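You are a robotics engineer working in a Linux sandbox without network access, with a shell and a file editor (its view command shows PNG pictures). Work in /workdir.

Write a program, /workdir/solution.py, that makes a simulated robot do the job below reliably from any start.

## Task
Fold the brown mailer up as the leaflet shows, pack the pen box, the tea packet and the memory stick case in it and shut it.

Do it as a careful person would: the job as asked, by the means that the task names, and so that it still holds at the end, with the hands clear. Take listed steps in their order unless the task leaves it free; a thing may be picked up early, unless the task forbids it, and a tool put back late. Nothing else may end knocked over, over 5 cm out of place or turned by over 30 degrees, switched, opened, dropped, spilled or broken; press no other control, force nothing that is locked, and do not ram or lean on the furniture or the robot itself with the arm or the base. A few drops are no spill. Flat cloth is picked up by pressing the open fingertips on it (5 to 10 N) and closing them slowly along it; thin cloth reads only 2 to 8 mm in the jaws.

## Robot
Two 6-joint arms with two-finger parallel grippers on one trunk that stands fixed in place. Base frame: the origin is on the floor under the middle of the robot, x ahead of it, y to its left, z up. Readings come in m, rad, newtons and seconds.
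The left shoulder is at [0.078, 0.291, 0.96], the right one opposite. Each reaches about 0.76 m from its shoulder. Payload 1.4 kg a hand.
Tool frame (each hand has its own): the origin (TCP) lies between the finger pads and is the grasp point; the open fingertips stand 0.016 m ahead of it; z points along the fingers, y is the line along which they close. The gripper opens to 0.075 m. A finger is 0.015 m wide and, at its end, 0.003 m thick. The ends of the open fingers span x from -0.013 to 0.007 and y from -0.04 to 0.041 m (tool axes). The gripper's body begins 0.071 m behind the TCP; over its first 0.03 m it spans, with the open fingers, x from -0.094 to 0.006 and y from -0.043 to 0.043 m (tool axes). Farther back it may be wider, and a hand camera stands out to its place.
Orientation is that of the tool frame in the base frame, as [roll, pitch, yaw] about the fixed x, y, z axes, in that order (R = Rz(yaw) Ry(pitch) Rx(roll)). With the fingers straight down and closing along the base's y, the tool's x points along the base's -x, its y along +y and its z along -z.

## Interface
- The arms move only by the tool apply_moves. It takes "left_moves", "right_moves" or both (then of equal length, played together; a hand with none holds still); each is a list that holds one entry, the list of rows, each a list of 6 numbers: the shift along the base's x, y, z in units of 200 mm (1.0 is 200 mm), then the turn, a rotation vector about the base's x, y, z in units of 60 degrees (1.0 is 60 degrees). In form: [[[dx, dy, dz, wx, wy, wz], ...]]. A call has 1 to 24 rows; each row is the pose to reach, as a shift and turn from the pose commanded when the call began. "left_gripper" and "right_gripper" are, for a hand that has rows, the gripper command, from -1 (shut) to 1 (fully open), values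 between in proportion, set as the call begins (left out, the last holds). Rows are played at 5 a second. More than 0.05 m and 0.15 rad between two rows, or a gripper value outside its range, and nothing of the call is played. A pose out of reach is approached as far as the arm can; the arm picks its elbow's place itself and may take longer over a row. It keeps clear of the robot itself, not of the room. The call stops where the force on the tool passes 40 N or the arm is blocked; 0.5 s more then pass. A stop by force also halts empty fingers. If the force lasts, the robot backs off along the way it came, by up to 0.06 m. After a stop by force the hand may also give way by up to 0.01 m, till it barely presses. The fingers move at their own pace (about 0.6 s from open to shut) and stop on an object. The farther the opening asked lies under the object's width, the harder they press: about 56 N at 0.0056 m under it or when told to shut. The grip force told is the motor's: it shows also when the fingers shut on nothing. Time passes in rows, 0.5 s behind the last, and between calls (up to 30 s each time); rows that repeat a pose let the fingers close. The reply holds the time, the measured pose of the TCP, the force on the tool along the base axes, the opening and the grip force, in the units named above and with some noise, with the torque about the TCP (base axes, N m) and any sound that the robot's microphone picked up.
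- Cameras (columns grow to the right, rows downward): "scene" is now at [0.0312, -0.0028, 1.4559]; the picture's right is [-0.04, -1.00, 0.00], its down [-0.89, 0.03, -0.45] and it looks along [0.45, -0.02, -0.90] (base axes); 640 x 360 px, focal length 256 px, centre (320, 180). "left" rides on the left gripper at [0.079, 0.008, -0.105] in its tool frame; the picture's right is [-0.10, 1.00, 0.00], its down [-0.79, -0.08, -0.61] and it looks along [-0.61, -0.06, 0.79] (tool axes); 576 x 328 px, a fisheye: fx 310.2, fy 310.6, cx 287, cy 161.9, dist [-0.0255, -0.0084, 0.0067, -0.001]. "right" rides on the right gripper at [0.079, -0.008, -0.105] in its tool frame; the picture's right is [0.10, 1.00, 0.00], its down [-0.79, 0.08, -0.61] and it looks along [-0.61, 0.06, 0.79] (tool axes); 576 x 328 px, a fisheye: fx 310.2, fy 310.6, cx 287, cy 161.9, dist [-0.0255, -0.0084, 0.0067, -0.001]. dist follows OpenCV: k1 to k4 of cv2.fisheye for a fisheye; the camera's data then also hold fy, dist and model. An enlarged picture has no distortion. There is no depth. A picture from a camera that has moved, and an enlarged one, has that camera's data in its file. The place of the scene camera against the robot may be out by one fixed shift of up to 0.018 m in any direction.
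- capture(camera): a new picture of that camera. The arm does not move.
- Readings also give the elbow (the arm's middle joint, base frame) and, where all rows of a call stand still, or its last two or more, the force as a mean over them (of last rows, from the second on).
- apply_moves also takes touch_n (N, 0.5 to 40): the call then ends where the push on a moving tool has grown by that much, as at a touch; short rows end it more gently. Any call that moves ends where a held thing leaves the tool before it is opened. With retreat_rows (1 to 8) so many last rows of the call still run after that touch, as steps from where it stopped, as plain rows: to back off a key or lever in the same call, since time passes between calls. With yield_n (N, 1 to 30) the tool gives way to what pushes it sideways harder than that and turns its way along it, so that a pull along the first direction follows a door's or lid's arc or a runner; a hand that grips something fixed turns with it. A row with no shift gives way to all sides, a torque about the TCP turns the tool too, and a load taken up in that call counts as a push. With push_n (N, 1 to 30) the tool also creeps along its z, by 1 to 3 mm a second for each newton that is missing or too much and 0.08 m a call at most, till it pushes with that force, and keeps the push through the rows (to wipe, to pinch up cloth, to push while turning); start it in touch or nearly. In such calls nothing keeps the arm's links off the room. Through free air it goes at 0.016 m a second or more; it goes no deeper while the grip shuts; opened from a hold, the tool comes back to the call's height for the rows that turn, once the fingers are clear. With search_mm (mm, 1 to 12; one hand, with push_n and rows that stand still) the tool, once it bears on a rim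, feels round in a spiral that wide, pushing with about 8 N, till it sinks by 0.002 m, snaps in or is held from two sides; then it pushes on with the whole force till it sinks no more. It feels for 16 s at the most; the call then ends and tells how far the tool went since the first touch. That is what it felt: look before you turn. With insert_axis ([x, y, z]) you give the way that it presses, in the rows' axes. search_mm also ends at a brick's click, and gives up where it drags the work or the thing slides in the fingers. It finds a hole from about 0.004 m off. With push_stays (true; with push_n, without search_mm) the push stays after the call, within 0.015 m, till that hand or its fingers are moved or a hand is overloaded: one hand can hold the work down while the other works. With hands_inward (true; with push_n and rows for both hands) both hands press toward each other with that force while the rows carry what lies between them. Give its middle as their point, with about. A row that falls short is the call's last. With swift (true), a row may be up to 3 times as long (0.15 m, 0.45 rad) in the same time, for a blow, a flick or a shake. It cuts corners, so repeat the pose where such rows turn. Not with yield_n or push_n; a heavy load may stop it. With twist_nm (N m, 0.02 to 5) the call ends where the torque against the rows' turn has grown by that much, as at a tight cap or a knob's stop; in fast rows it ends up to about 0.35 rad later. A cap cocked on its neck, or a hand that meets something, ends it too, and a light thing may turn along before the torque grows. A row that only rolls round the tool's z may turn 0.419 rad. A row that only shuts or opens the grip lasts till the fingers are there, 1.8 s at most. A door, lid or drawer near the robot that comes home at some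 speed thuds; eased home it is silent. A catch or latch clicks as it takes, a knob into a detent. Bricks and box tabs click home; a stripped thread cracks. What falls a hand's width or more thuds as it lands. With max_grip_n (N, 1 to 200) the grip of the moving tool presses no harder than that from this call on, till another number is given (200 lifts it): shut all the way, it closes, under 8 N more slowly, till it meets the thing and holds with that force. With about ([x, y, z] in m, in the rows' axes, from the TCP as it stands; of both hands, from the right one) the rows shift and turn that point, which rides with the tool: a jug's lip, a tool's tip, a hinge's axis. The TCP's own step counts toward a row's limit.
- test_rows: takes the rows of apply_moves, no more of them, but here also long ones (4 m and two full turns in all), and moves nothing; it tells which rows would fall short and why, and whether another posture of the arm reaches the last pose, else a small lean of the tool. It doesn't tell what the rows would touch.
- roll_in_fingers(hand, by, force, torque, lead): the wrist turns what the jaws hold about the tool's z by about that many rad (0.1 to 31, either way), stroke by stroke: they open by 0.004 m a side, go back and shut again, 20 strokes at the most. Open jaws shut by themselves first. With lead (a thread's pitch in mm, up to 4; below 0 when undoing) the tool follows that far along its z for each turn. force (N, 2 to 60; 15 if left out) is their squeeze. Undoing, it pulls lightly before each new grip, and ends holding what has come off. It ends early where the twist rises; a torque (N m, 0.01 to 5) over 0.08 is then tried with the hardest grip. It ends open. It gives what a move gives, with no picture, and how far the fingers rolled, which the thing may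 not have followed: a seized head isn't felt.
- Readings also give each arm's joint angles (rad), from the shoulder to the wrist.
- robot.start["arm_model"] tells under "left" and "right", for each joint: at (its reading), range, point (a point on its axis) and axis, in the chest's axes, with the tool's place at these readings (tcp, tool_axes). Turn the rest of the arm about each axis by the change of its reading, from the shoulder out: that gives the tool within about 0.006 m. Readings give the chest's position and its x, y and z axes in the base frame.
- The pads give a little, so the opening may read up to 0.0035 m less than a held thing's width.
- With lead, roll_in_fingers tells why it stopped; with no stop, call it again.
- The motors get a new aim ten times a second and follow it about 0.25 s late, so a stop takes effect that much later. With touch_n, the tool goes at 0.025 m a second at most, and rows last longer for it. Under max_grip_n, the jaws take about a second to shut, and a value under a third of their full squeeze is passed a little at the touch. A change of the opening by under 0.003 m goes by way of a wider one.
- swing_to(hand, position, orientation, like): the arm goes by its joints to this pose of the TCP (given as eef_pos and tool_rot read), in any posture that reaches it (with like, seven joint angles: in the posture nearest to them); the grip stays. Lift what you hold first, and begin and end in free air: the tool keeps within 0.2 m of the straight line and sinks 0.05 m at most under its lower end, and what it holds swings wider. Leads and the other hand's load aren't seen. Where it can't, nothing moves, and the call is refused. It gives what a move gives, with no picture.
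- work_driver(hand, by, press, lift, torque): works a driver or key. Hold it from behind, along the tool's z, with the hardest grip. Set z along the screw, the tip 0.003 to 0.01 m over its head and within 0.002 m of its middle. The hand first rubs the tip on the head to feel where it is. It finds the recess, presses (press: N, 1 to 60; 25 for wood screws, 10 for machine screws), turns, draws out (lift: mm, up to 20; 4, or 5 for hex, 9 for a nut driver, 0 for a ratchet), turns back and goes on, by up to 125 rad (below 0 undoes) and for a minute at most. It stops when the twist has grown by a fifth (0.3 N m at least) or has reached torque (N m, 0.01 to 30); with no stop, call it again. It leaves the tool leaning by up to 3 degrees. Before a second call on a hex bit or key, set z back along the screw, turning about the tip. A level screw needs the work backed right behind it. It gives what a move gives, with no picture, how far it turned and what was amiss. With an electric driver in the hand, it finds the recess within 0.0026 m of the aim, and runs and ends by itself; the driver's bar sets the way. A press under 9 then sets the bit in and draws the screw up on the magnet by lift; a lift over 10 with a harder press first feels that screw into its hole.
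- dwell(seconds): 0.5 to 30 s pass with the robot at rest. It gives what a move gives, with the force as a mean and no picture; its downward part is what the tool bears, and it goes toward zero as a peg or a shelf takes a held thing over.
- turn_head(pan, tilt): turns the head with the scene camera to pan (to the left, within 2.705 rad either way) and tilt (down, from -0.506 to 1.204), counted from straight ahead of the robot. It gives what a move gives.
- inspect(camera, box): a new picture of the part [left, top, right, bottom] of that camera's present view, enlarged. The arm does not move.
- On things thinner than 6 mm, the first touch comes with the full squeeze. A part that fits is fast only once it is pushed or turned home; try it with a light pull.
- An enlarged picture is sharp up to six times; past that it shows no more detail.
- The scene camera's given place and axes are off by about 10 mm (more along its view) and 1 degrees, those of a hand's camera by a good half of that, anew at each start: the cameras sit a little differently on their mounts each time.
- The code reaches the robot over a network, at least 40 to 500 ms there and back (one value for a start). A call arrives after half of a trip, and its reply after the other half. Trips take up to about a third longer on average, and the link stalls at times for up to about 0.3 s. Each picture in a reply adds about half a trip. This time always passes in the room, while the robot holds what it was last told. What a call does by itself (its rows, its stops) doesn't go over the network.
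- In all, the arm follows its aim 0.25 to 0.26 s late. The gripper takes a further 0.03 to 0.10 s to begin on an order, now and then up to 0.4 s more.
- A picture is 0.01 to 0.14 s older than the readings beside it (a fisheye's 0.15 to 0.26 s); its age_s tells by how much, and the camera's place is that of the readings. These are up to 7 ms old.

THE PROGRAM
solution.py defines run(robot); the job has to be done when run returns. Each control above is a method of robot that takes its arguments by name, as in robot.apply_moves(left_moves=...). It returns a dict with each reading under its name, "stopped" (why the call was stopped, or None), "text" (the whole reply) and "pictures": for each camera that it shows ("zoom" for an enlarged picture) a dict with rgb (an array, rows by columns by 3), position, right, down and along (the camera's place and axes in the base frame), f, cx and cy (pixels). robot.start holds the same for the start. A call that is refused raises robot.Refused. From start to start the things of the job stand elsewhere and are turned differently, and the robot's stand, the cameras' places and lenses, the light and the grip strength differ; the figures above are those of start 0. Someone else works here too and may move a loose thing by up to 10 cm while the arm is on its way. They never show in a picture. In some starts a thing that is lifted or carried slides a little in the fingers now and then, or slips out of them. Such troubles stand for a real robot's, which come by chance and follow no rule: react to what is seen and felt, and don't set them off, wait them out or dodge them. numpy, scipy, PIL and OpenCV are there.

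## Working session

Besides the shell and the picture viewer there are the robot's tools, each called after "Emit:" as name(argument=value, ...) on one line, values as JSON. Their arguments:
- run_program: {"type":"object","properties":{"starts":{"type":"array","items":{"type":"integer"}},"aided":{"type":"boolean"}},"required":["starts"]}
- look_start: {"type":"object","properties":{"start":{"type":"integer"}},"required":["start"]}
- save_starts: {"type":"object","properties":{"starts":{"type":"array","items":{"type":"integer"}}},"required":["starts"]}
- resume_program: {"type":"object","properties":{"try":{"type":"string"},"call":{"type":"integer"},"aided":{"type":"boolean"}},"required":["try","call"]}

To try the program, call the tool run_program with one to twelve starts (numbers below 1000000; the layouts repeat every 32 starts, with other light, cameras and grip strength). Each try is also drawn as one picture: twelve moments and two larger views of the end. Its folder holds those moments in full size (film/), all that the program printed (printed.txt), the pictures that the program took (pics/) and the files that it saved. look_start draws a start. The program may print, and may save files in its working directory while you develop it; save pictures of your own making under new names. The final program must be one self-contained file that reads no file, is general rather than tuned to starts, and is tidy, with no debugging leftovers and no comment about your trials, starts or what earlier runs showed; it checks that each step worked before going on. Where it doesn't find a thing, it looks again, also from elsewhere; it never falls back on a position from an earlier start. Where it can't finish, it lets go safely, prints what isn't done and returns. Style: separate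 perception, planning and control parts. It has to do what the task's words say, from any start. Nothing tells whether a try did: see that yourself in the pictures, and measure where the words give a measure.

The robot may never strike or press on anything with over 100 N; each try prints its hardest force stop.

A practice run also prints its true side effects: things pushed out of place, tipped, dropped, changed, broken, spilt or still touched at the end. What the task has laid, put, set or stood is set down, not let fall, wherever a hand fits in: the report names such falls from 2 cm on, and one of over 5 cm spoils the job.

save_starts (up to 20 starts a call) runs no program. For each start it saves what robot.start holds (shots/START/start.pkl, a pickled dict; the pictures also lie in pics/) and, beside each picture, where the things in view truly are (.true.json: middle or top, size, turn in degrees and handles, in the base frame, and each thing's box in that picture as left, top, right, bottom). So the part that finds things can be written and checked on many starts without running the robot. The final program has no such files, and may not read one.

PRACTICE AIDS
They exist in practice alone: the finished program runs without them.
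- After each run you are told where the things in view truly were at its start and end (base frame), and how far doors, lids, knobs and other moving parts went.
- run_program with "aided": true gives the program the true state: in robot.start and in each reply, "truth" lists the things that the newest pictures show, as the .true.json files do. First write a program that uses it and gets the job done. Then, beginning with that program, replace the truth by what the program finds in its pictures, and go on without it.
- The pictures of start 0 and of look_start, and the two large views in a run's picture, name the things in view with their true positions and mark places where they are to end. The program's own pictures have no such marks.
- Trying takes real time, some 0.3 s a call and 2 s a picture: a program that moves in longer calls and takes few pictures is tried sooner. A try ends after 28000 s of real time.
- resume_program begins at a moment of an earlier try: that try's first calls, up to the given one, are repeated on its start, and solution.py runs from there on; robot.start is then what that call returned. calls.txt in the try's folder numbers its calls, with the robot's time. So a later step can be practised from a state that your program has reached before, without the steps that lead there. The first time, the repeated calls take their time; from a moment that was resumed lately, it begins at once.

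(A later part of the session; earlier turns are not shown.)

```bash
cd /workdir; wc -l src/*; cat src/a_math.py src/b_arm.py
```

```text
  105 src/a_math.py
  202 src/b_arm.py
   69 src/c_model.py
  346 src/d_sight.py
   94 src/e_plan.py
  371 src/m_steps.py
  162 src/n_end.py
  167 src/o_things.py
  216 src/p_job.py
  107 src/x_dev.py
 1839 total
"""Folds the roll-end mailer, packs three things in it and shuts it.

Lengths are in mm and angles in degrees, except where the robot is spoken to.
The mailer's frame lies on the table under the middle of its base: x to the
robot's right, y toward the lid, z up.
"""
import math
import re
from collections import namedtuple
from itertools import product
from operator import itemgetter

import cv2
import numpy as np
from scipy.optimize import least_squares
from scipy.spatial.transform import Rotation

LEFT, RIGHT = -1, 1
HANDS = {LEFT: "left", RIGHT: "right"}


class Failed(Exception):
    """A step of the job could not be done."""


class Hitch(Failed):
    """One go at a step went wrong; the step may be tried again."""


# ---------------------------------------------------------------- geometry

def vec(*values):
    return np.array(values, float)


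def unit(v):
    return np.asarray(v, float) / np.linalg.norm(v)


def sin(angle):
    return np.sin(np.radians(angle))


def cos(angle):
    return np.cos(np.radians(angle))


def wrap(angle, period=360.0):
    return (angle + period / 2) % period - period / 2


def turn(rotation_vector):
    return Rotation.from_rotvec(np.radians(rotation_vector)).as_matrix()


def turn_of(matrix):
    return np.degrees(Rotation.from_matrix(matrix).as_rotvec())


def rx(angle):
    return turn([angle, 0, 0])


def ry(angle):
    return turn([0, angle, 0])


def rz(angle):
    return turn([0, 0, angle])


def span(first, last, step):
    """Even steps from just after first to last."""
    return np.linspace(first, last, int(math.ceil(abs(last - first) / step - 1e-9)) + 1)[1:]


class Pose(namedtuple("Pose", "p R")):
    """A place and axes."""

    def __matmul__(self, other):
        return Pose(self.p + self.R @ other.p, self.R @ other.R)

    def inverse(self):
        return Pose(-self.R.T @ self.p, self.R.T)

    def of(self, points):
        return np.asarray(points, float) @ self.R.T + self.p

    def local(self, points):
        return (np.asarray(points, float) - self.p) @ self.R

    def shifted(self, by):
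        return Pose(self.p + by, self.R)

    def toward(self, other, part):
        return Pose(self.p + (other.p - self.p) * part, turn(turn_of(other.R @ self.R.T) * part) @ self.R)

    @property
    def yaw(self):
        return math.degrees(math.atan2(self.R[1, 0], self.R[0, 0]))


SAME = Pose(np.zeros(3), np.eye(3))
UP = vec(0, 0, 1)


# ---------------------------------------------------------------- the arms

DOWN = np.diag([-1.0, 1.0, -1.0])
TIP = vec(0, 0, 16)
CORNER = vec(6, 0, 16)
PALM = vec(6, 0, -71)
JOINT_LOW = vec(-2.583, -1.536, 0.035, -1.536, 0.035, -2.059)
JOINT_HIGH = vec(3.019, 2.059, 3.054, 1.536, 3.107, 2.059)
JOINT_STIFFNESS = vec(72, 72, 72, 12, 12, 10) * 1000
WRIST_GAP = 145
UPPER_ARM, FOREARM, FOREARM_BEND = 264.0, math.hypot(245, 60), math.atan2(60, 245)


def joints_for(hand, pose):
    """The joint angles (rad) of a tool pose, and how far they are from their limits."""
    wrist = pose.of([-44, 0, -166.4]) - vec(60, -300 * hand, 960)
    heading = math.atan2(wrist[1], wrist[0])
    ahead = vec(math.cos(heading), math.sin(heading), 0)
    aside = vec(-ahead[1], ahead[0], 0)
    fingers = pose.R[:, 2]
    pitch = math.atan2(-fingers[2], fingers @ ahead)
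    out = wrist @ ahead - 20 - 74 * math.cos(pitch)
    height = wrist[2] + 74 * math.sin(pitch)
    spare = UPPER_ARM + FOREARM - math.hypot(out, height)
    reach = float(np.clip(math.hypot(out, height), 50, UPPER_ARM + FOREARM - 1))
    slope = math.atan2(height, out)
    upper = slope + math.acos((UPPER_ARM ** 2 + reach ** 2 - FOREARM ** 2) / (2 * UPPER_ARM * reach))
    fore = FOREARM_BEND - slope + math.acos((FOREARM ** 2 + reach ** 2 - UPPER_ARM ** 2) / (2 * FOREARM * reach))
    cross_axis = np.cross(aside, ahead * math.cos(pitch) - UP * math.sin(pitch))
    roll = math.atan2(np.cross(pose.R[:, 0], cross_axis) @ fingers, cross_axis @ pose.R[:, 0])
    q = vec(heading * hand, math.pi / 2 - upper, fore + upper, pitch - fore,
            math.pi / 2 + math.asin(np.clip(fingers @ aside, -1, 1)), -roll * hand)
    return q, min((q - JOINT_LOW).min(), (JOINT_HIGH - q).min(), spare / 100)


def arm_at(hand, q):
    """The joints' places and axes, and the tool's pose, at these joint angles."""
    y = -300 * hand
    places = [(60, y, 920), (80, y, 960), (80, y, 1224), (325, y, 1284), (325, y, 1210), (325, y, 1210)]
    axes = [(0, 0, hand), (0, 1, 0), (0, 1, 0), (0, 1, 0), (1, 0, 0), (0, 0, -hand)]
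    moved, joints = SAME, []
    for place, axis, angle in zip(places, axes, np.degrees(q) - [0, 0, 90, 90, 90, 0]):
        joints.append((moved.of(place), moved.R @ axis))
        swing = turn(vec(*axis) * angle)
        moved = moved @ Pose(place - swing @ place, swing)
    places, axes = map(np.array, zip(*joints))
    return places, axes, moved @ Pose(vec(281, y, 1043.6), DOWN)


def eased(hand, pose):
    """The pose, with the hand leant back about its fingertips if the wrist cannot bend that far."""
    for _ in range(25):
        q, _ = joints_for(hand, pose)
        if q[3] < JOINT_HIGH[3] - 0.06:
            break
        R = turn(vec(math.sin(q[0] * hand), -math.cos(q[0]), 0)) @ pose.R
        pose = Pose(pose.of(TIP) - R @ TIP, R)
    return pose


def unwound(hand, start, path):
    """The path, with a pose put in wherever the shortest turn would take the wrist past its end."""
    poses = []
    for first, last in zip([start] + path, path):
        q = np.array([joints_for(hand, pose)[0] for pose in (first, last)])
        if np.ptp(q[:, 5]) > 2.2:
            poses.append(Pose((first.p + last.p) / 2, arm_at(hand, q.mean(0))[2].R))
        poses.append(last)
    return poses


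def pushing(hand, pose, force, tip=TIP):
    """The command that makes the soft arm rest at this pose while its tip exerts this force."""
    q, _ = joints_for(hand, pose)
    places, axes, free = arm_at(hand, q)
    bent = arm_at(hand, q + np.cross(axes, free.of(tip) - places) @ force / JOINT_STIFFNESS)[2]
    return Pose(pose.p + bent.p - free.p, bent.R @ free.R.T @ pose.R)


def exerted(hand, command, reached, tip=TIP):
    """The force at the tip that keeps the soft arm this far from its command."""
    q, _ = joints_for(hand, reached)
    places, axes, tool = arm_at(hand, q)
    weight = vec(1, 1, 1, 3, 3, 3)
    levers = np.cross(axes, tool.of(tip) - places) * weight[:, None]
    torques = JOINT_STIFFNESS * (joints_for(hand, command)[0] - q) * weight
    return np.linalg.lstsq(levers, torques, rcond=None)[0]


# ---------------------------------------------------------------- control

class Arms:
    """Moves the two hands along lists of poses and keeps the readings."""

    def __init__(self, robot):
        self.robot = robot
        self.reading = robot.start
        self.clicks = 0
        self.carrying = False
        self.offset = {hand: np.zeros(3) for hand in HANDS}
        self.command = {hand: self.pose(hand) for hand in HANDS}

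    def pose(self, hand):
        name = HANDS[hand]
        return Pose(vec(*self.reading[name + "_eef_pos"]) * 1000 + self.offset[hand],
                    Rotation.from_euler("xyz", self.reading[name + "_tool_rot"]).as_matrix())

    def correct(self, hand, by):
        """Takes it that the hand is really this far from where it was thought to be."""
        self.offset[hand] = self.offset[hand] + by
        self.command[hand] = self.command[hand].shifted(by)

    def opening(self, hand):
        return self.reading[HANDS[hand] + "_gripper_width"] * 1000

    def force(self, hand, tip=TIP):
        return exerted(hand, self.command[hand], self.pose(hand), tip)

    def rows(self, paths, step, swing):
        rows = {hand: [] for hand in paths}
        now = {hand: self.command[hand] for hand in paths}
        for k in range(max(map(len, paths.values()))):
            goal = {hand: path[min(k, len(path) - 1)] for hand, path in paths.items()}
            count = max(1, *(math.ceil(max(np.linalg.norm(goal[hand].p - now[hand].p) / step,
                                           np.linalg.norm(turn_of(goal[hand].R @ now[hand].R.T)) / swing))
                             for hand in paths))
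            for hand in paths:
                rows[hand] += [now[hand].toward(goal[hand], i / count) for i in range(1, count + 1)]
            now = goal
        return rows

    def move(self, paths, step=35, swing=8, jaws=None, wait=0, **options):
        """Plays the paths together; jaws gives openings in mm. The card snaps and slips, so one stop is passed over."""
        jaws = jaws or {}
        paths = {hand: [eased(hand, pose) for pose in (path if isinstance(path, list) else [path])] for hand, path in paths.items()}
        paths = {hand: unwound(hand, self.command[hand], path) for hand, path in paths.items()}
        paths.update({hand: [self.command[hand]] for hand in jaws if hand not in paths})
        rows = {hand: poses + poses[-1:] * wait for hand, poses in self.rows(paths, step, swing).items()}
        for hand, opening in jaws.items():
            options[HANDS[hand] + "_gripper"] = float(np.clip(opening / 37.5 - 1, -1, 1))
        stops = 0
        while any(rows.values()):
            for hand, poses in rows.items():
                start = self.command[hand]
                options[HANDS[hand] + "_moves"] = [[
                    [*((pose.p - start.p) / 200).tolist(), *(turn_of(pose.R @ start.R.T) / 60).tolist()]
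                    for pose in poses[:24]]]
            self.reading = self.robot.apply_moves(**options)
            self.clicks += str(self.reading.get("heard", "")).count("click")
            stop = self.reading["stopped"]
            trouble = stop or next((f"{key}: {value}" for key, value in self.reading.items() if "out of reach" in key), None)
            if not trouble:
                self.command.update({hand: poses[:24][-1] for hand, poses in rows.items()})
                rows = {hand: poses[24:] for hand, poses in rows.items()}
                continue
            holding = {hand: [self.command[hand]] for hand in HANDS if stop}
            self.command.update({hand: self.pose(hand) for hand in holding | rows})
            row, stops = re.search(r"row (\d+)", trouble), stops + 1
            if stop and self.carrying or stops > (1 if stop else 3) or not row:
                raise Hitch(trouble)
            rows = self.rows(holding | {hand: poses[min(int(row[1]), len(poses) - 1):] for hand, poses in rows.items()}, step, swing)

    def jaws(self, hand, opening, **options):
        self.move({}, jaws={hand: opening}, wait=2, **options)


def held(out=0.0, back=0.0, twist=0.0):
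    """Tool axes for the right hand in the mailer's frame: fingers down and closing along x, the hand
    twisted about the vertical, then leaning back toward the robot and out toward +x."""
    return ry(out) @ rx(back) @ rz(twist) @ np.array([[0.0, -1, 0], [-1, 0, 0], [0, 0, -1]])


class Side:
    """One hand at work in the mailer's frame, which is mirrored for the left hand."""

    def __init__(self, arms, hand, frame):
        self.arms, self.hand, self.frame = arms, hand, frame
        self.mirror = vec(hand, 1, 1)

    def aim(self, point, axes, force=None, tip=TIP):
        """The command that puts the tool's point tip at this point, exerting this force."""
        tip = tip * vec(1, self.hand, 1)
        R = self.frame.R @ (self.mirror[:, None] * axes * vec(1, self.hand, 1))
        pose = Pose(self.frame.of(point * self.mirror) - R @ tip, R)
        return pose if force is None else pushing(self.hand, pose, self.frame.R @ (force * self.mirror), tip)

    def place(self, tip=TIP):
        return self.frame.local(self.arms.pose(self.hand).of(tip * vec(1, self.hand, 1))) * self.mirror

    def axes(self):
        return self.mirror[:, None] * (self.frame.R.T @ self.arms.pose(self.hand).R) * vec(1, self.hand, 1)

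    def force(self, tip=TIP):
        return self.arms.force(self.hand, tip * vec(1, self.hand, 1)) @ self.frame.R * self.mirror

    def move(self, path, jaws=None, **options):
        self.arms.move({self.hand: path}, jaws=None if jaws is None else {self.hand: jaws}, **options)

    def jaws(self, opening, **options):
        self.arms.jaws(self.hand, opening, **options)
```

```bash
cd /workdir; cat src/c_model.py src/e_plan.py
```

```text
# ---------------------------------------------------------------- the mailer and what goes in it

TABLE = 740.0
CARD = 3.0
Panel = namedtuple("Panel", "parent hinge outward outline")


def cut_blank():
    """The panels of the flat blank, each after the one that it hangs on."""
    def even(*half):
        return [*half, *((-x, y) for x, y in half[::-1])]

    def strip(near, far):
        return [(near[0], -near[1]), (far[0], -far[1]), far, near]

    ear = [(92.5, 57), (142, 57), (142, 106.5), (117, 121.5), (92.5, 122.5)]
    panels = {
        "base": Panel(None, (0, 0), (0, 1), even((95.7, -54), (95.7, 54))),
        "front wall": Panel("base", (0, -54), (0, -1), even((92.7, -124.6), (92.7, -54))),
        "back wall": Panel("base", (0, 54), (0, 1), even((92.7, 54), (92.7, 124.8))),
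        "lid": Panel("back wall", (0, 124.8), (0, 1), even((84.6, 124.8), (84.6, 228.3))),
        "tuck": Panel("lid", (0, 228.3), (0, 1), even((79.2, 228.3), (79.2, 272), (73, 286.5), (58, 292.5)))}
    for hand, name in HANDS.items():
        for part, parent, outline in (
                ("front ear", "front wall", [(x, -y) for x, y in ear]),
                ("back ear", "back wall", ear),
                ("outer wall", "base", strip((95.7, 55.4), (167, 55.4))),
                ("wall top", name + " outer wall", strip((167, 51.3), (173.6, 51.3))),
                ("inner wall", name + " wall top", strip((173.6, 51.3), (242, 48.4))),
                ("wing", "lid", [(84.6, 127.5), (115, 137.5), (130, 151.5), (145.5, 171.2), (145.5, 200.3), (84.6, 222)])):
            panels[f"{name} {part}"] = Panel(parent, (hand * outline[0][0], 0), (hand, 0),
                                             [(hand * x, y) for x, y in outline])
    return panels


PANELS = cut_blank()
FLAT = {name: 0.0 for name, panel in PANELS.items() if panel.parent}


def panel_poses(frame, folds):
    """Where each panel's part of the flat blank has gone, with the creases folded by these angles."""
    poses = {"base": frame.shifted(CARD / 2 * UP)}
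    for name, panel in list(PANELS.items())[1:]:
        hinge = vec(*panel.hinge, 0)
        R = turn(vec(panel.outward[1], -panel.outward[0], 0) * folds[name])
        poses[name] = poses[panel.parent] @ Pose(hinge - R @ hinge, R)
    return poses


def faces(poses):
    return [poses[name].of([(x, y, 0) for x, y in panel.outline]) for name, panel in PANELS.items()]


def corners(frame, folds):
    return np.vstack(faces(panel_poses(frame, folds)))


def on_table(x, y, yaw):
    return Pose(vec(x, y, TABLE), rz(yaw))


Thing = namedtuple("Thing", "length width height")
THINGS = {"pen box": Thing(148, 42, 16), "tea packet": Thing(90, 52, 16), "memory stick case": Thing(75, 40, 16)}


def footprint(pose, length, width, height=0):
    return pose.of([(x * length / 2, y * width / 2, height) for x, y in ((-1, -1), (1, -1), (1, 1), (-1, 1))])


# ---------------------------------------------------------------- planning

HOVER = 45
Grip = namedtuple("Grip", "hold put opening")


def choose_stand(table):
    """Where the mailer is folded: within both hands' reach, well on the table and short of what stands at its back."""
    return on_table(max(np.clip(392, table.front + 108, table.front + 195), 372), 40, -90)


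def touch_spots(frame):
    """Poses in which the right fingertips touch the flat blank in full view of the camera, the handiest first."""
    def rated(point, out, back):
        axes = rz(-90) @ held(out, back)
        pose = Pose(point - axes @ TIP, axes)
        margin = min(joints_for(RIGHT, pose.shifted(height * UP))[1] for height in (0, 100))
        return min(margin, 0.15) - np.linalg.norm((point[:2] - (390, 0)) * (2, 1)) / 2000 - back / 400, pose

    points = frame.of([(x, y, CARD) for x, y in ((48, 15), (48, -60), (130, 0), (205, 10), (205, -15), (40, 90), (-10, -40))])
    spots = [max((rated(point, *lean) for lean in product((30, 40), (0, 14, 28))), key=itemgetter(0)) for point in points]
    return [pose for _, pose in sorted(spots, key=itemgetter(0), reverse=True)]


def work_room(table, frame, stand):
    """The part of the table that the blank and the fingers need, on its way to the stand and there."""
    polygons = [face for part in np.linspace(0, 1, 7) for face in faces(panel_poses(frame.toward(stand, part), FLAT))]
    polygons += [footprint(stand @ Pose(vec(*centre, 0), np.eye(3)), *size)
                 for centre, size in (((255, 0), (50, 70)), ((150, 90), (50, 70)))]
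    return cv2.dilate(table.area.paint(polygons), np.ones((7, 7)))


def lies_on(area, mask, name, pose):
    """Whether a thing reaches more than a little way into a part of the table."""
    return (area.paint([footprint(pose, THINGS[name].length - 14, THINGS[name].width - 14)]) * mask).any()


def finger_room(pose, along, others):
    """How wide the jaws can be at this place on a thing without touching the others."""
    near = [pose.local(np.linspace(first, last, 30))
            for other, place in others.items() for outline in [footprint(place, *THINGS[other][:2])]
            for first, last in zip(outline, np.roll(outline, 1, 0))]
    sides = [abs(y) for x, y, _ in np.vstack(near + [vec(0, 100, 0)]) if abs(x - along) < 22]
    return 2 * (min(sides) - 6)


def brushes(tool, points):
    """Whether any of the points is within a finger's breadth of the hand or its camera."""
    x, y, z = tool.local(points).T
    return ((-230 < z) & (z < 20) & (np.abs(y) < 58) & (x > np.interp(z, [-71, 16], [-106, -25])) & (x < np.where(z < -62, 120, 20))).any()


def choose_grip(name, pose, others, goal, lift, card):
    """The best way for the right hand to take a thing and set it down at the goal, clear of the card's points, or None.
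    The hand leans only toward its camera, where its fingers are slim."""
    thing, best = THINGS[name], (-np.inf, None)

    def margin(tool, height):
        return min(joints_for(RIGHT, tool.shifted(h * UP))[1] for h in (0, height))

    for flip, along in product((0, 180), (0, thing.length / 7)):
        place = pose @ Pose(np.zeros(3), rz(flip))
        opening = np.clip(finger_room(place, -along, others), thing.width + 6, min(thing.width + 30, 75))
        for lean, cant, turned in product((0, 10, 20, 30, 38), (0, 7, -7, 14, -14), (0, 180)):
            tip, R = vec(-along, 0, 2 + 7 * sin(lean) + thing.width / 2 * sin(abs(cant))), ry(-lean) @ DOWN
            hold = place @ Pose(tip - rx(cant) @ R @ TIP, rx(cant) @ R)
            put = goal @ Pose(np.zeros(3), rz(turned)) @ Pose(tip - R @ TIP, R)
            least = min(margin(hold, HOVER), margin(put, lift), 0.3)
            twist = abs(joints_for(RIGHT, hold)[0][5] - joints_for(RIGHT, put)[0][5])
            score = least + min(opening - thing.width, 20) / 100 - lean / 300 - abs(cant) / 80 - along / 300 - twist / 30
            if least > 0.02 and score > best[0]:
                score -= any(brushes(hold.shifted(height * UP), card) for height in (0, HOVER, 90))
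                best = max(best, (score, Grip(hold, put, opening)), key=itemgetter(0))
    return best[1]


def free_spots(table, room, name, pose, others):
    """Places for a thing outside the work room, clear of the table's edges and of all else; the nearest come first."""
    thing, area = THINGS[name], table.area
    own = area.paint([footprint(pose, thing.length + 40, thing.width + 40)])
    taken = np.float32((table.clutter > own) | area.paint([footprint(place, *THINGS[other][:2]) for other, place in others.items()]))
    barred = np.float32((area.points[..., 0] < table.front + 5) | (area.points[..., 1] < table.right + 5))
    taken *= 1 - np.float32((area.points[..., 0] < table.front + 15) | (area.points[..., 1] < table.right + 15))
    spots, patch = [], Map((-99, -99), (100, 100))
    for yaw in range(0, 180, 15):
        def hits(mask, length, width):
            shape = np.float32(patch.paint([footprint(on_table(0, 0, yaw), length, width)]))
            return cv2.filter2D(mask, -1, shape) > 0.5

        free = ~(hits(barred, *thing[:2]) | hits(np.float32(room), thing.length + 14, thing.width + 14) | hits(taken, thing.length + 14, thing.width + 14) | hits(taken, 50, thing.width + 44))
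        spots += [on_table(x, y, yaw) for x, y, _ in area.points[::3, ::3][free[::3, ::3]] if y < -60 and x < 600]
    return sorted(spots, key=lambda spot: np.linalg.norm(spot.p - pose.p) + abs(wrap(spot.yaw - pose.yaw, 180)))
```

```bash
cd /workdir; cat src/m_steps.py
```

```text
# ---------------------------------------------------------------- control: what the steps share

class Job:
    """The robot, and what is known of the table, the mailer and the things."""

    def __init__(self, robot):
        self.arms = Arms(robot)
        self.eyes = Eyes(robot, self.arms)
        self.table = self.frame = self.stand = None
        self.folds = dict(FLAT)
        self.things = {}
        self.packed = []
        self.attempt = 0

    def side(self, hand):
        return Side(self.arms, hand, self.frame)


def look(job, expected=(), *doubts):
    """Finds the mailer anew. Some folds may be expected to have changed, and some be in doubt within a range."""
    folds = {**job.folds, **dict(expected)}
    for margin, radius, swing in ((16, 60, 12), (60, 180, 45)):
        view = job.eyes.view(np.vstack([corners(job.frame, folds), corners(job.frame, job.folds)]), margin)
        frame, found, share = MailerFinder(view).fit(job.frame, folds, doubts, radius, swing)
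        if share > 0.7:
            job.frame, job.folds = frame, found
            return view
    raise Hitch("the mailer does not look as it should")


def parked(hand):
    return Pose(vec(260, -430 * hand, TABLE + 190), rz(-25 * hand) @ DOWN)


def rest(job, *hands, height=120):
    """Takes the hands up and out of the camera's way."""
    paths = {}
    for hand in hands:
        here = job.arms.pose(hand)
        paths[hand] = [here.shifted(max(TABLE + height - here.p[2], 0) * UP), parked(hand)]
    job.arms.move(paths, step=45)


def lower(arms):
    """Lowers what the right hand carries till it rests on something."""
    arms.carrying = False
    while arms.opening(RIGHT) > 20 and arms.force(RIGHT)[2] > -2.5 and arms.command[RIGHT].of(TIP)[2] > TABLE - 25:
        arms.move({RIGHT: arms.command[RIGHT].shifted(-10 * UP)}, step=10)


def withdraw(job):
    """Lets go of whatever is held and backs both hands away along their fingers."""
    arms = job.arms
    arms.move({hand: arms.pose(hand) for hand in HANDS}, step=10)
    if arms.carrying:
        lower(arms)
    arms.move({}, jaws={hand: min(arms.opening(hand) + 12, 75) for hand in HANDS}, wait=3, max_grip_n=200)
    arms.move({hand: arms.pose(hand).shifted(10 * UP - 50 * arms.pose(hand).R[:, 2]) for hand in HANDS}, step=12)
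    rest(job, *HANDS, height=170)


def pin(job, hand, x, y, axes, force=20):
    """Presses the blank on the table with shut fingers."""
    side = job.side(hand)
    side.move([side.aim(vec(x, y, 90), axes), side.aim(vec(x, y, 15), axes)], jaws=0)
    side.move(side.aim(vec(x, y, 1), axes, -1.5 * UP), step=8, wait=1)
    side.move(side.aim(side.place(), axes, -force * UP), step=10)


def unpin(job, hand):
    side = job.side(hand)
    here, axes = side.place(), side.axes()
    side.move([side.aim(here + vec(0, 0, 5), axes), side.aim(here + vec(0, 0, 40), axes)], step=12)


# ---------------------------------------------------------------- control: folding the tray

Flap = namedtuple("Flap", "hinge length stiff")
EAR = Flap(92.5, 49.5, 1.6)
WALL = Flap(54.0, 70.6, 3.0)


def radial(angle):
    return vec(cos(angle), 0, sin(angle)), vec(-sin(angle), 0, cos(angle))


def lift_edge(side, flap, y, axes, push, angle, follow):
    """Creases a flat flap by friction on its cut edge. Returns where its hinge was felt."""
    def aim(point, force=None, tilt=0):
        return side.aim(point, ry(-tilt) @ axes, force, CORNER)

    edge = flap.hinge + flap.length
    side.move([aim(vec(edge + 12, y, 70)), aim(vec(edge + 12, y, 10))], jaws=0)
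    side.move(aim(vec(edge + 12, y, 0), vec(0, 0, -3)), step=8)
    table = side.place(CORNER)[2]
    side.move(aim(vec(edge - 1, y, table), vec(-push - 0.6, 0, -2)), step=6)
    touch = side.place(CORNER)
    hinge = touch - vec(flap.length, 0, 0)
    path = []
    for a in np.linspace(0, angle, 9):
        along, across = radial(a)
        force = -push * along + flap.stiff * np.interp(a, [0, 13], [0, 1]) * across
        path.append(aim(hinge + flap.length * along, force, follow * a))
    side.move(path, step=6)
    top = side.place(CORNER)
    side.move([aim(top + vec(6, 0, 4), None, follow * angle), aim(vec(edge + 12, y, top[2] + 5))], step=12)
    return hinge + vec(0.5 * push - 2, 0, 1.5)


def swing(side, flap, hinge, axes, lean, angles, depth=12):
    """The path on which a finger that leans outward carries a flap round from below."""
    path = []
    for a in angles:
        along, across = radial(a)
        point = hinge + flap.length * along - 3.5 * across - depth * radial(max(100 - lean, a))[0]
        force = flap.stiff * (np.interp(a, [15, 50, 160], [0.3, 1.1, 1.7]) * across - np.interp(a, [30, 70], [1, 0]) * along)
        path.append(side.aim(point, axes, force))
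    return path


def slip_under(side, flap, hinge, axes, reach):
    """Feels for the table beside a creased flap, then slides the fingertips under the flap just clear of the table."""
    edge = hinge + vec(flap.length, 0, 0)
    side.move([side.aim(edge + vec(16, 0, 25), axes), side.aim(edge + vec(12, 0, 0), axes, -1.5 * UP)], jaws=0, step=8)
    edge[2] = side.place()[2] + 1
    side.move([side.aim(edge + vec(12, 0, 0), axes), side.aim(edge - vec(reach, 0, 0), axes, vec(-1, 0, 0))], step=6)


def fold_back_ear(job, hand):
    """Lifts a back ear by its edge, slips a finger under it and folds it right over, so that it stays standing."""
    side = job.side(hand)
    pin(job, -hand, 30, 12, held(out=28))
    hinge = vec(EAR.hinge, 85, 1.5)
    if job.folds[HANDS[hand] + " back ear"] < 11:
        lean, follow = ((0, 0), (0, 0.25), (-5, 0), (5, 0.4), (-9, 0))[job.attempt % 5]
        hinge = lift_edge(side, EAR, 85, held(out=lean - 8, back=12, twist=-14), 5, 50, follow)
    axes = held(out=40)
    slip_under(side, EAR, hinge, axes, 10)
    path = swing(side, EAR, hinge, axes, 40, span(15, 168, 10))
    side.move(path, step=8, wait=5)
    side.move(path[-2:6:-1] + [side.aim(hinge + vec(25, 0, 70), axes)], step=12)
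    rest(job, hand)
    unpin(job, -hand)
    rest(job, -hand)


def front_side(job):
    return Side(job.arms, RIGHT, job.frame @ Pose(np.zeros(3), rz(-90)))


def about(pose, frame, point, rotation):
    """The pose turned about a point, both turn and point given in the frame."""
    centre, R = frame.of(point), frame.R @ rotation @ frame.R.T
    return Pose(centre + R @ (pose.p - centre), R @ pose.R)


def shut_on_card(arms, *hands):
    arms.move({}, jaws=dict.fromkeys(hands, 0), wait=2, max_grip_n=200)
    return all(0.8 < arms.opening(hand) < 8 for hand in hands)


def pinch(side, spot, axes, opening=45, back_off=60):
    """Takes the card between the jaws; after a miss it tries once more, wider and deeper."""
    for wider, deeper in ((0, 0), (16, 6)):
        goal = spot + deeper * axes[:, 2]
        side.move([side.aim(spot - back_off * axes[:, 2], axes), side.aim(goal, axes)], jaws=opening + wider, step=25)
        if np.linalg.norm(side.place() - goal) < 12 and shut_on_card(side.arms, side.hand):
            return
        side.jaws(opening + wider)
    raise Hitch("the jaws missed the card")


def crease_front_wall(job):
    """Holds the front wall on the table and tips the rest of the blank up by an ear."""
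    side = job.side(LEFT)
    pin(job, RIGHT, 50, -80, held(out=30, back=-5, twist=70), 22)
    pinch(side, vec(92.5, 78, 22), held(out=5, back=6), back_off=45)
    start = job.arms.command[LEFT]
    path = [about(start, job.frame, vec(0, -54, 0), rx(a)) for a in span(0, 55, 6)]
    side.move(path, step=14, wait=2)
    side.move(path[:3:-1], step=14)
    unpin(job, RIGHT)
    side.move(path[3::-1] + [start], step=14)
    let_go(job, LEFT)
    rest(job, *HANDS)


def raise_front_wall(job):
    """Slips a finger under the creased front wall and folds it far over, so that it springs back to upright."""
    side = front_side(job)
    pin(job, LEFT, 26, 24, held(out=31, back=5), 22)
    axes = held(10, -22, 178)
    hinge = vec(WALL.hinge, 30, 1.5)
    side.move([side.aim(hinge + vec(85, 0, 60), axes), side.aim(hinge + vec(80, 0, 5), axes)], jaws=0, step=20)
    path = []
    for a in span(10, 130, 10):
        along, across = radial(a)
        force = np.interp(a, [20, 35, 130], [0.5, 3.3, 4.5]) * across - np.interp(a, [45, 90], [5, 0]) * along
        path.append(side.aim(hinge + WALL.length * along - 3.5 * across - 15 * radial(max(90, a))[0], axes, force))
    side.move(path, step=9)
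    for a, force in ((145, 12), (155, 17), (163, 18)):
        along, across = radial(a)
        side.move(side.aim(hinge + 57 * along - 3 * across, axes, force * across), step=8, wait=2)
    side.move(path[:4:-1] + [side.aim(hinge + vec(50, 0, 85), axes)], step=14)
    unpin(job, LEFT)
    rest(job, *HANDS)


def pinch_front_wall(job, hand):
    """Takes the front wall between the jaws, sets the mailer straight by it and presses it on the table."""
    axes = held(out=35, twist=90)
    pinch(job.side(hand), vec(48, -54, 42), axes, back_off=75)
    grip = job.frame.inverse() @ job.arms.pose(hand)
    job.frame = job.stand
    pose = job.frame @ grip
    job.arms.move({hand: [pose.shifted(2 * UP), bearing(job, hand, pose, 12, vec(20 * hand, -54, 0))]}, step=12, swing=4)
    look(job)


def let_go(job, hand, opening=30, back_off=60):
    side = job.side(hand)
    here, axes = side.place(), side.axes()
    side.move(side.aim(here, axes), step=10)
    side.jaws(opening)
    side.move(side.aim(here - back_off * axes[:, 2], axes), step=20)


def fold_front_ear(job, hand):
    """Sweeps a front ear round to the inside while the other hand holds the front wall."""
    pinch_front_wall(job, -hand)
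    side = job.side(hand)

    def aim(angle, force=0, lift=0):
        along, across = vec(cos(angle), sin(angle), 0), vec(-sin(angle), cos(angle), 0)
        axes = held(out=np.interp(angle, [60, 150], [5, 22]), twist=np.clip(angle - 90, -55, 80))
        return side.aim(vec(92.5, -54, 42 + lift) + 33 * along - 4 * across, axes, force * across)

    side.move([aim(-100, 0, 50), aim(-100)], jaws=0, step=25)
    side.move([aim(a, np.interp(a, [-60, 0, 150, 175], [0, 2.5, 3.5, 8])) for a in span(-100, 175, 12)], step=10)
    side.move([aim(a) for a in span(175, 75, 20)] + [aim(75, 0, 50)], step=14)
    rest(job, hand)
    let_go(job, -hand)
    rest(job, -hand)


def strip_end(outer, bend):
    """Where a side strip ends when its outer wall stands at one angle and the rest is bent by another."""
    return (vec(95.7, 0, 1.5) + 71.3 * radial(outer)[0] + 6.6 * radial(outer + bend / 2)[0]
            + 68.4 * radial(outer + bend)[0])


def behind_strip(outer, bend, lean, depth=18):
    """Where a fingertip goes to carry the strip's end, and the way it pushes."""
    along, across = radial(outer + bend)
    return strip_end(outer, bend) - 3.5 * across - depth * radial(max(100 - lean, outer + bend))[0], across


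def crease_strip(job, hand):
    """Lifts the mailer by its pinched front wall, slips a finger under a side strip and bends that up."""
    side, holder = job.side(hand), job.side(-hand)
    holding, level = job.arms.command[-hand], job.arms.pose(-hand)
    axes = held(out=44, back=18)
    job.arms.move({-hand: [level, level.shifted(42 * UP)],
                   hand: [side.aim(vec(265, 0, 90), axes), side.aim(vec(262, 0, 12), axes)]}, jaws={hand: 0}, step=25)
    side.move([side.aim(vec(226, 0, 10), axes), side.aim(vec(222, 0, 6), axes)], step=8)
    holder.move([level, holding], step=10)
    path = []
    for outer in span(0, 92, 8):
        bend = np.interp(outer, [0, 25, 90], [0, 22, 32])
        point, across = behind_strip(outer, bend, 44)
        path.append(side.aim(point, axes, np.interp(outer, [0, 20, 80, 92], [0.5, 1.2, 1.5, 2.5]) * across
                             - np.interp(outer, [20, 45], [1.5, 0]) * radial(outer)[0]))
    side.move(path, step=12, wait=2)
    side.move(path[:4:-1] + [side.aim(vec(235, 0, 95), axes), side.aim(vec(235, 0, 170), axes)], step=20)
    rest(job, hand)


def bearing(job, hand, pose, force, point):
    """The command with which a hand that holds the mailer presses it down at a point."""
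    return pushing(hand, pose, -force * UP, pose.local(job.frame.of(point)))


def hold_back_wall_up(job):
    """Swings the back wall up by its left ear, in strokes with a new grip each, and keeps it there."""
    side, hinge = job.side(LEFT), vec(92.5, 54, 1.5)
    pin(job, RIGHT, 33, -5, held(out=14, back=22), 15)
    angle = job.folds["back wall"]
    for goal, lean, reach in ((58, 3, 40), (84, -3, 44), (87, -7, 46)):
        pinch(side, hinge + rx(angle) @ vec(0, reach, 18), held(out=3, back=lean), opening=30, back_off=42)
        start = job.arms.command[LEFT]

        def stroke(first, last):
            return [about(start, job.frame, hinge, rx(a - angle)) for a in span(first, last, 6)]

        side.move(stroke(angle, goal), step=12, wait=1)
        if goal < 87:
            slack = 0.5 * (goal - 15)
            side.move(stroke(goal, slack), step=14)
            let_go(job, LEFT, 30, 35)
            angle = slack
    job.arms.move({LEFT: bearing(job, LEFT, job.arms.pose(LEFT), 14, vec(-35, 37, 0))}, step=10)
    unpin(job, RIGHT)
    rest(job, RIGHT)
    trim_back_wall(job)


def tip_back_wall(job, start, angle):
    job.arms.move({LEFT: about(start, job.frame, vec(0, 54, 0), rx(angle))}, step=10)


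def trim_back_wall(job, goal=86):
    """Sets the held back wall just short of upright, where the side strip passes in front of the lid's wing."""
    start, total = job.arms.command[LEFT], 0
    for _ in range(5):
        look(job, {"back wall": 87}, {"back wall": (64, 102)})
        if abs(job.folds["back wall"] - goal) <= 2:
            return
        total = np.clip(total + goal - job.folds["back wall"], -14, 8)
        tip_back_wall(job, start, total)
    if not 81 <= job.folds["back wall"] <= 90:
        raise Hitch("the back wall is not up")


def roll(job, hand):
    """Stands a side wall up, rolls its inner wall over the ears and squeezes the tabs home.
    The tabs only go home while front and back wall are nearly upright, or their ears prop the wall's top up.
    Backs off and returns False if the wall catches on its way up."""
    side = job.side(hand)

    def aim(outer, bend, lean, opening, force=2.0):
        point, across = behind_strip(outer, bend, lean)
        return side.aim(point, held(out=lean, back=30), force * across, vec(0, opening / 2 + 1.5, 16))

    first = aim(38, 5, 15, 75, 0)
    side.move([first.shifted(70 * UP), first], jaws=75, step=30)
    rise = [aim(a, np.interp(a, [45, 90], [8, 30]), 15, 75, np.interp(a, [45, 70], [0, 1.5])) for a in span(38, 90, 9)]
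    side.move(rise, step=12)
    if np.linalg.norm(side.force()) > 7:
        side.move(rise[::-1] + [first.shifted(job.frame.R @ vec(30 * hand, 0, 0)), first.shifted(90 * UP)], step=20)
        rest(job, hand)
        return False
    for opening, bends, leans in ((75, (30, 80), (15, 20)), (62, (80, 115), (20, 10)), (46, (115, 145), (10, 4)),
                                  (28, (145, 165), (4, 0))):
        side.move([aim(90, b, np.interp(b, bends, leans), opening) for b in span(*bends, 9)], jaws=opening, step=9)

    def palm(height, press=0, back=38):
        return side.aim(vec(92.4, -28, height), held(back=back), vec(0, 0, -press), PALM)

    before = job.arms.clicks
    for _ in range(4):
        side.move(palm(88, back=34), jaws=28, step=10)
        side.move(side.aim(side.place(), side.axes(), 1.5 * UP), jaws=0, wait=2, max_grip_n=200)
        if job.arms.opening(hand) < 13:
            break
    if hand == RIGHT:
        tip_back_wall(job, job.arms.command[LEFT], max(88 - job.folds["back wall"], 0))
    side.jaws(0, max_grip_n=4)
    side.move(palm(90), step=10)
    side.move(palm(78, 2), step=3)
    for press, opening in ((12, 0), (12, 13), (12, 0), (20, 0), (20, 13), (20, 0), (28, 0)):
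        side.move(palm(78, press), jaws=opening, step=10, wait=4)
        if job.arms.clicks >= before + 2:
            break
    side.move(palm(76, 16), step=10, wait=1)
    side.move(side.aim(side.place(), side.axes()), step=10)
    side.move(palm(92), jaws=26, step=10, max_grip_n=200)
    side.move(palm(165).shifted(job.frame.R @ vec(0, -25, 0)), step=20)
    rest(job, hand)
    return True
```

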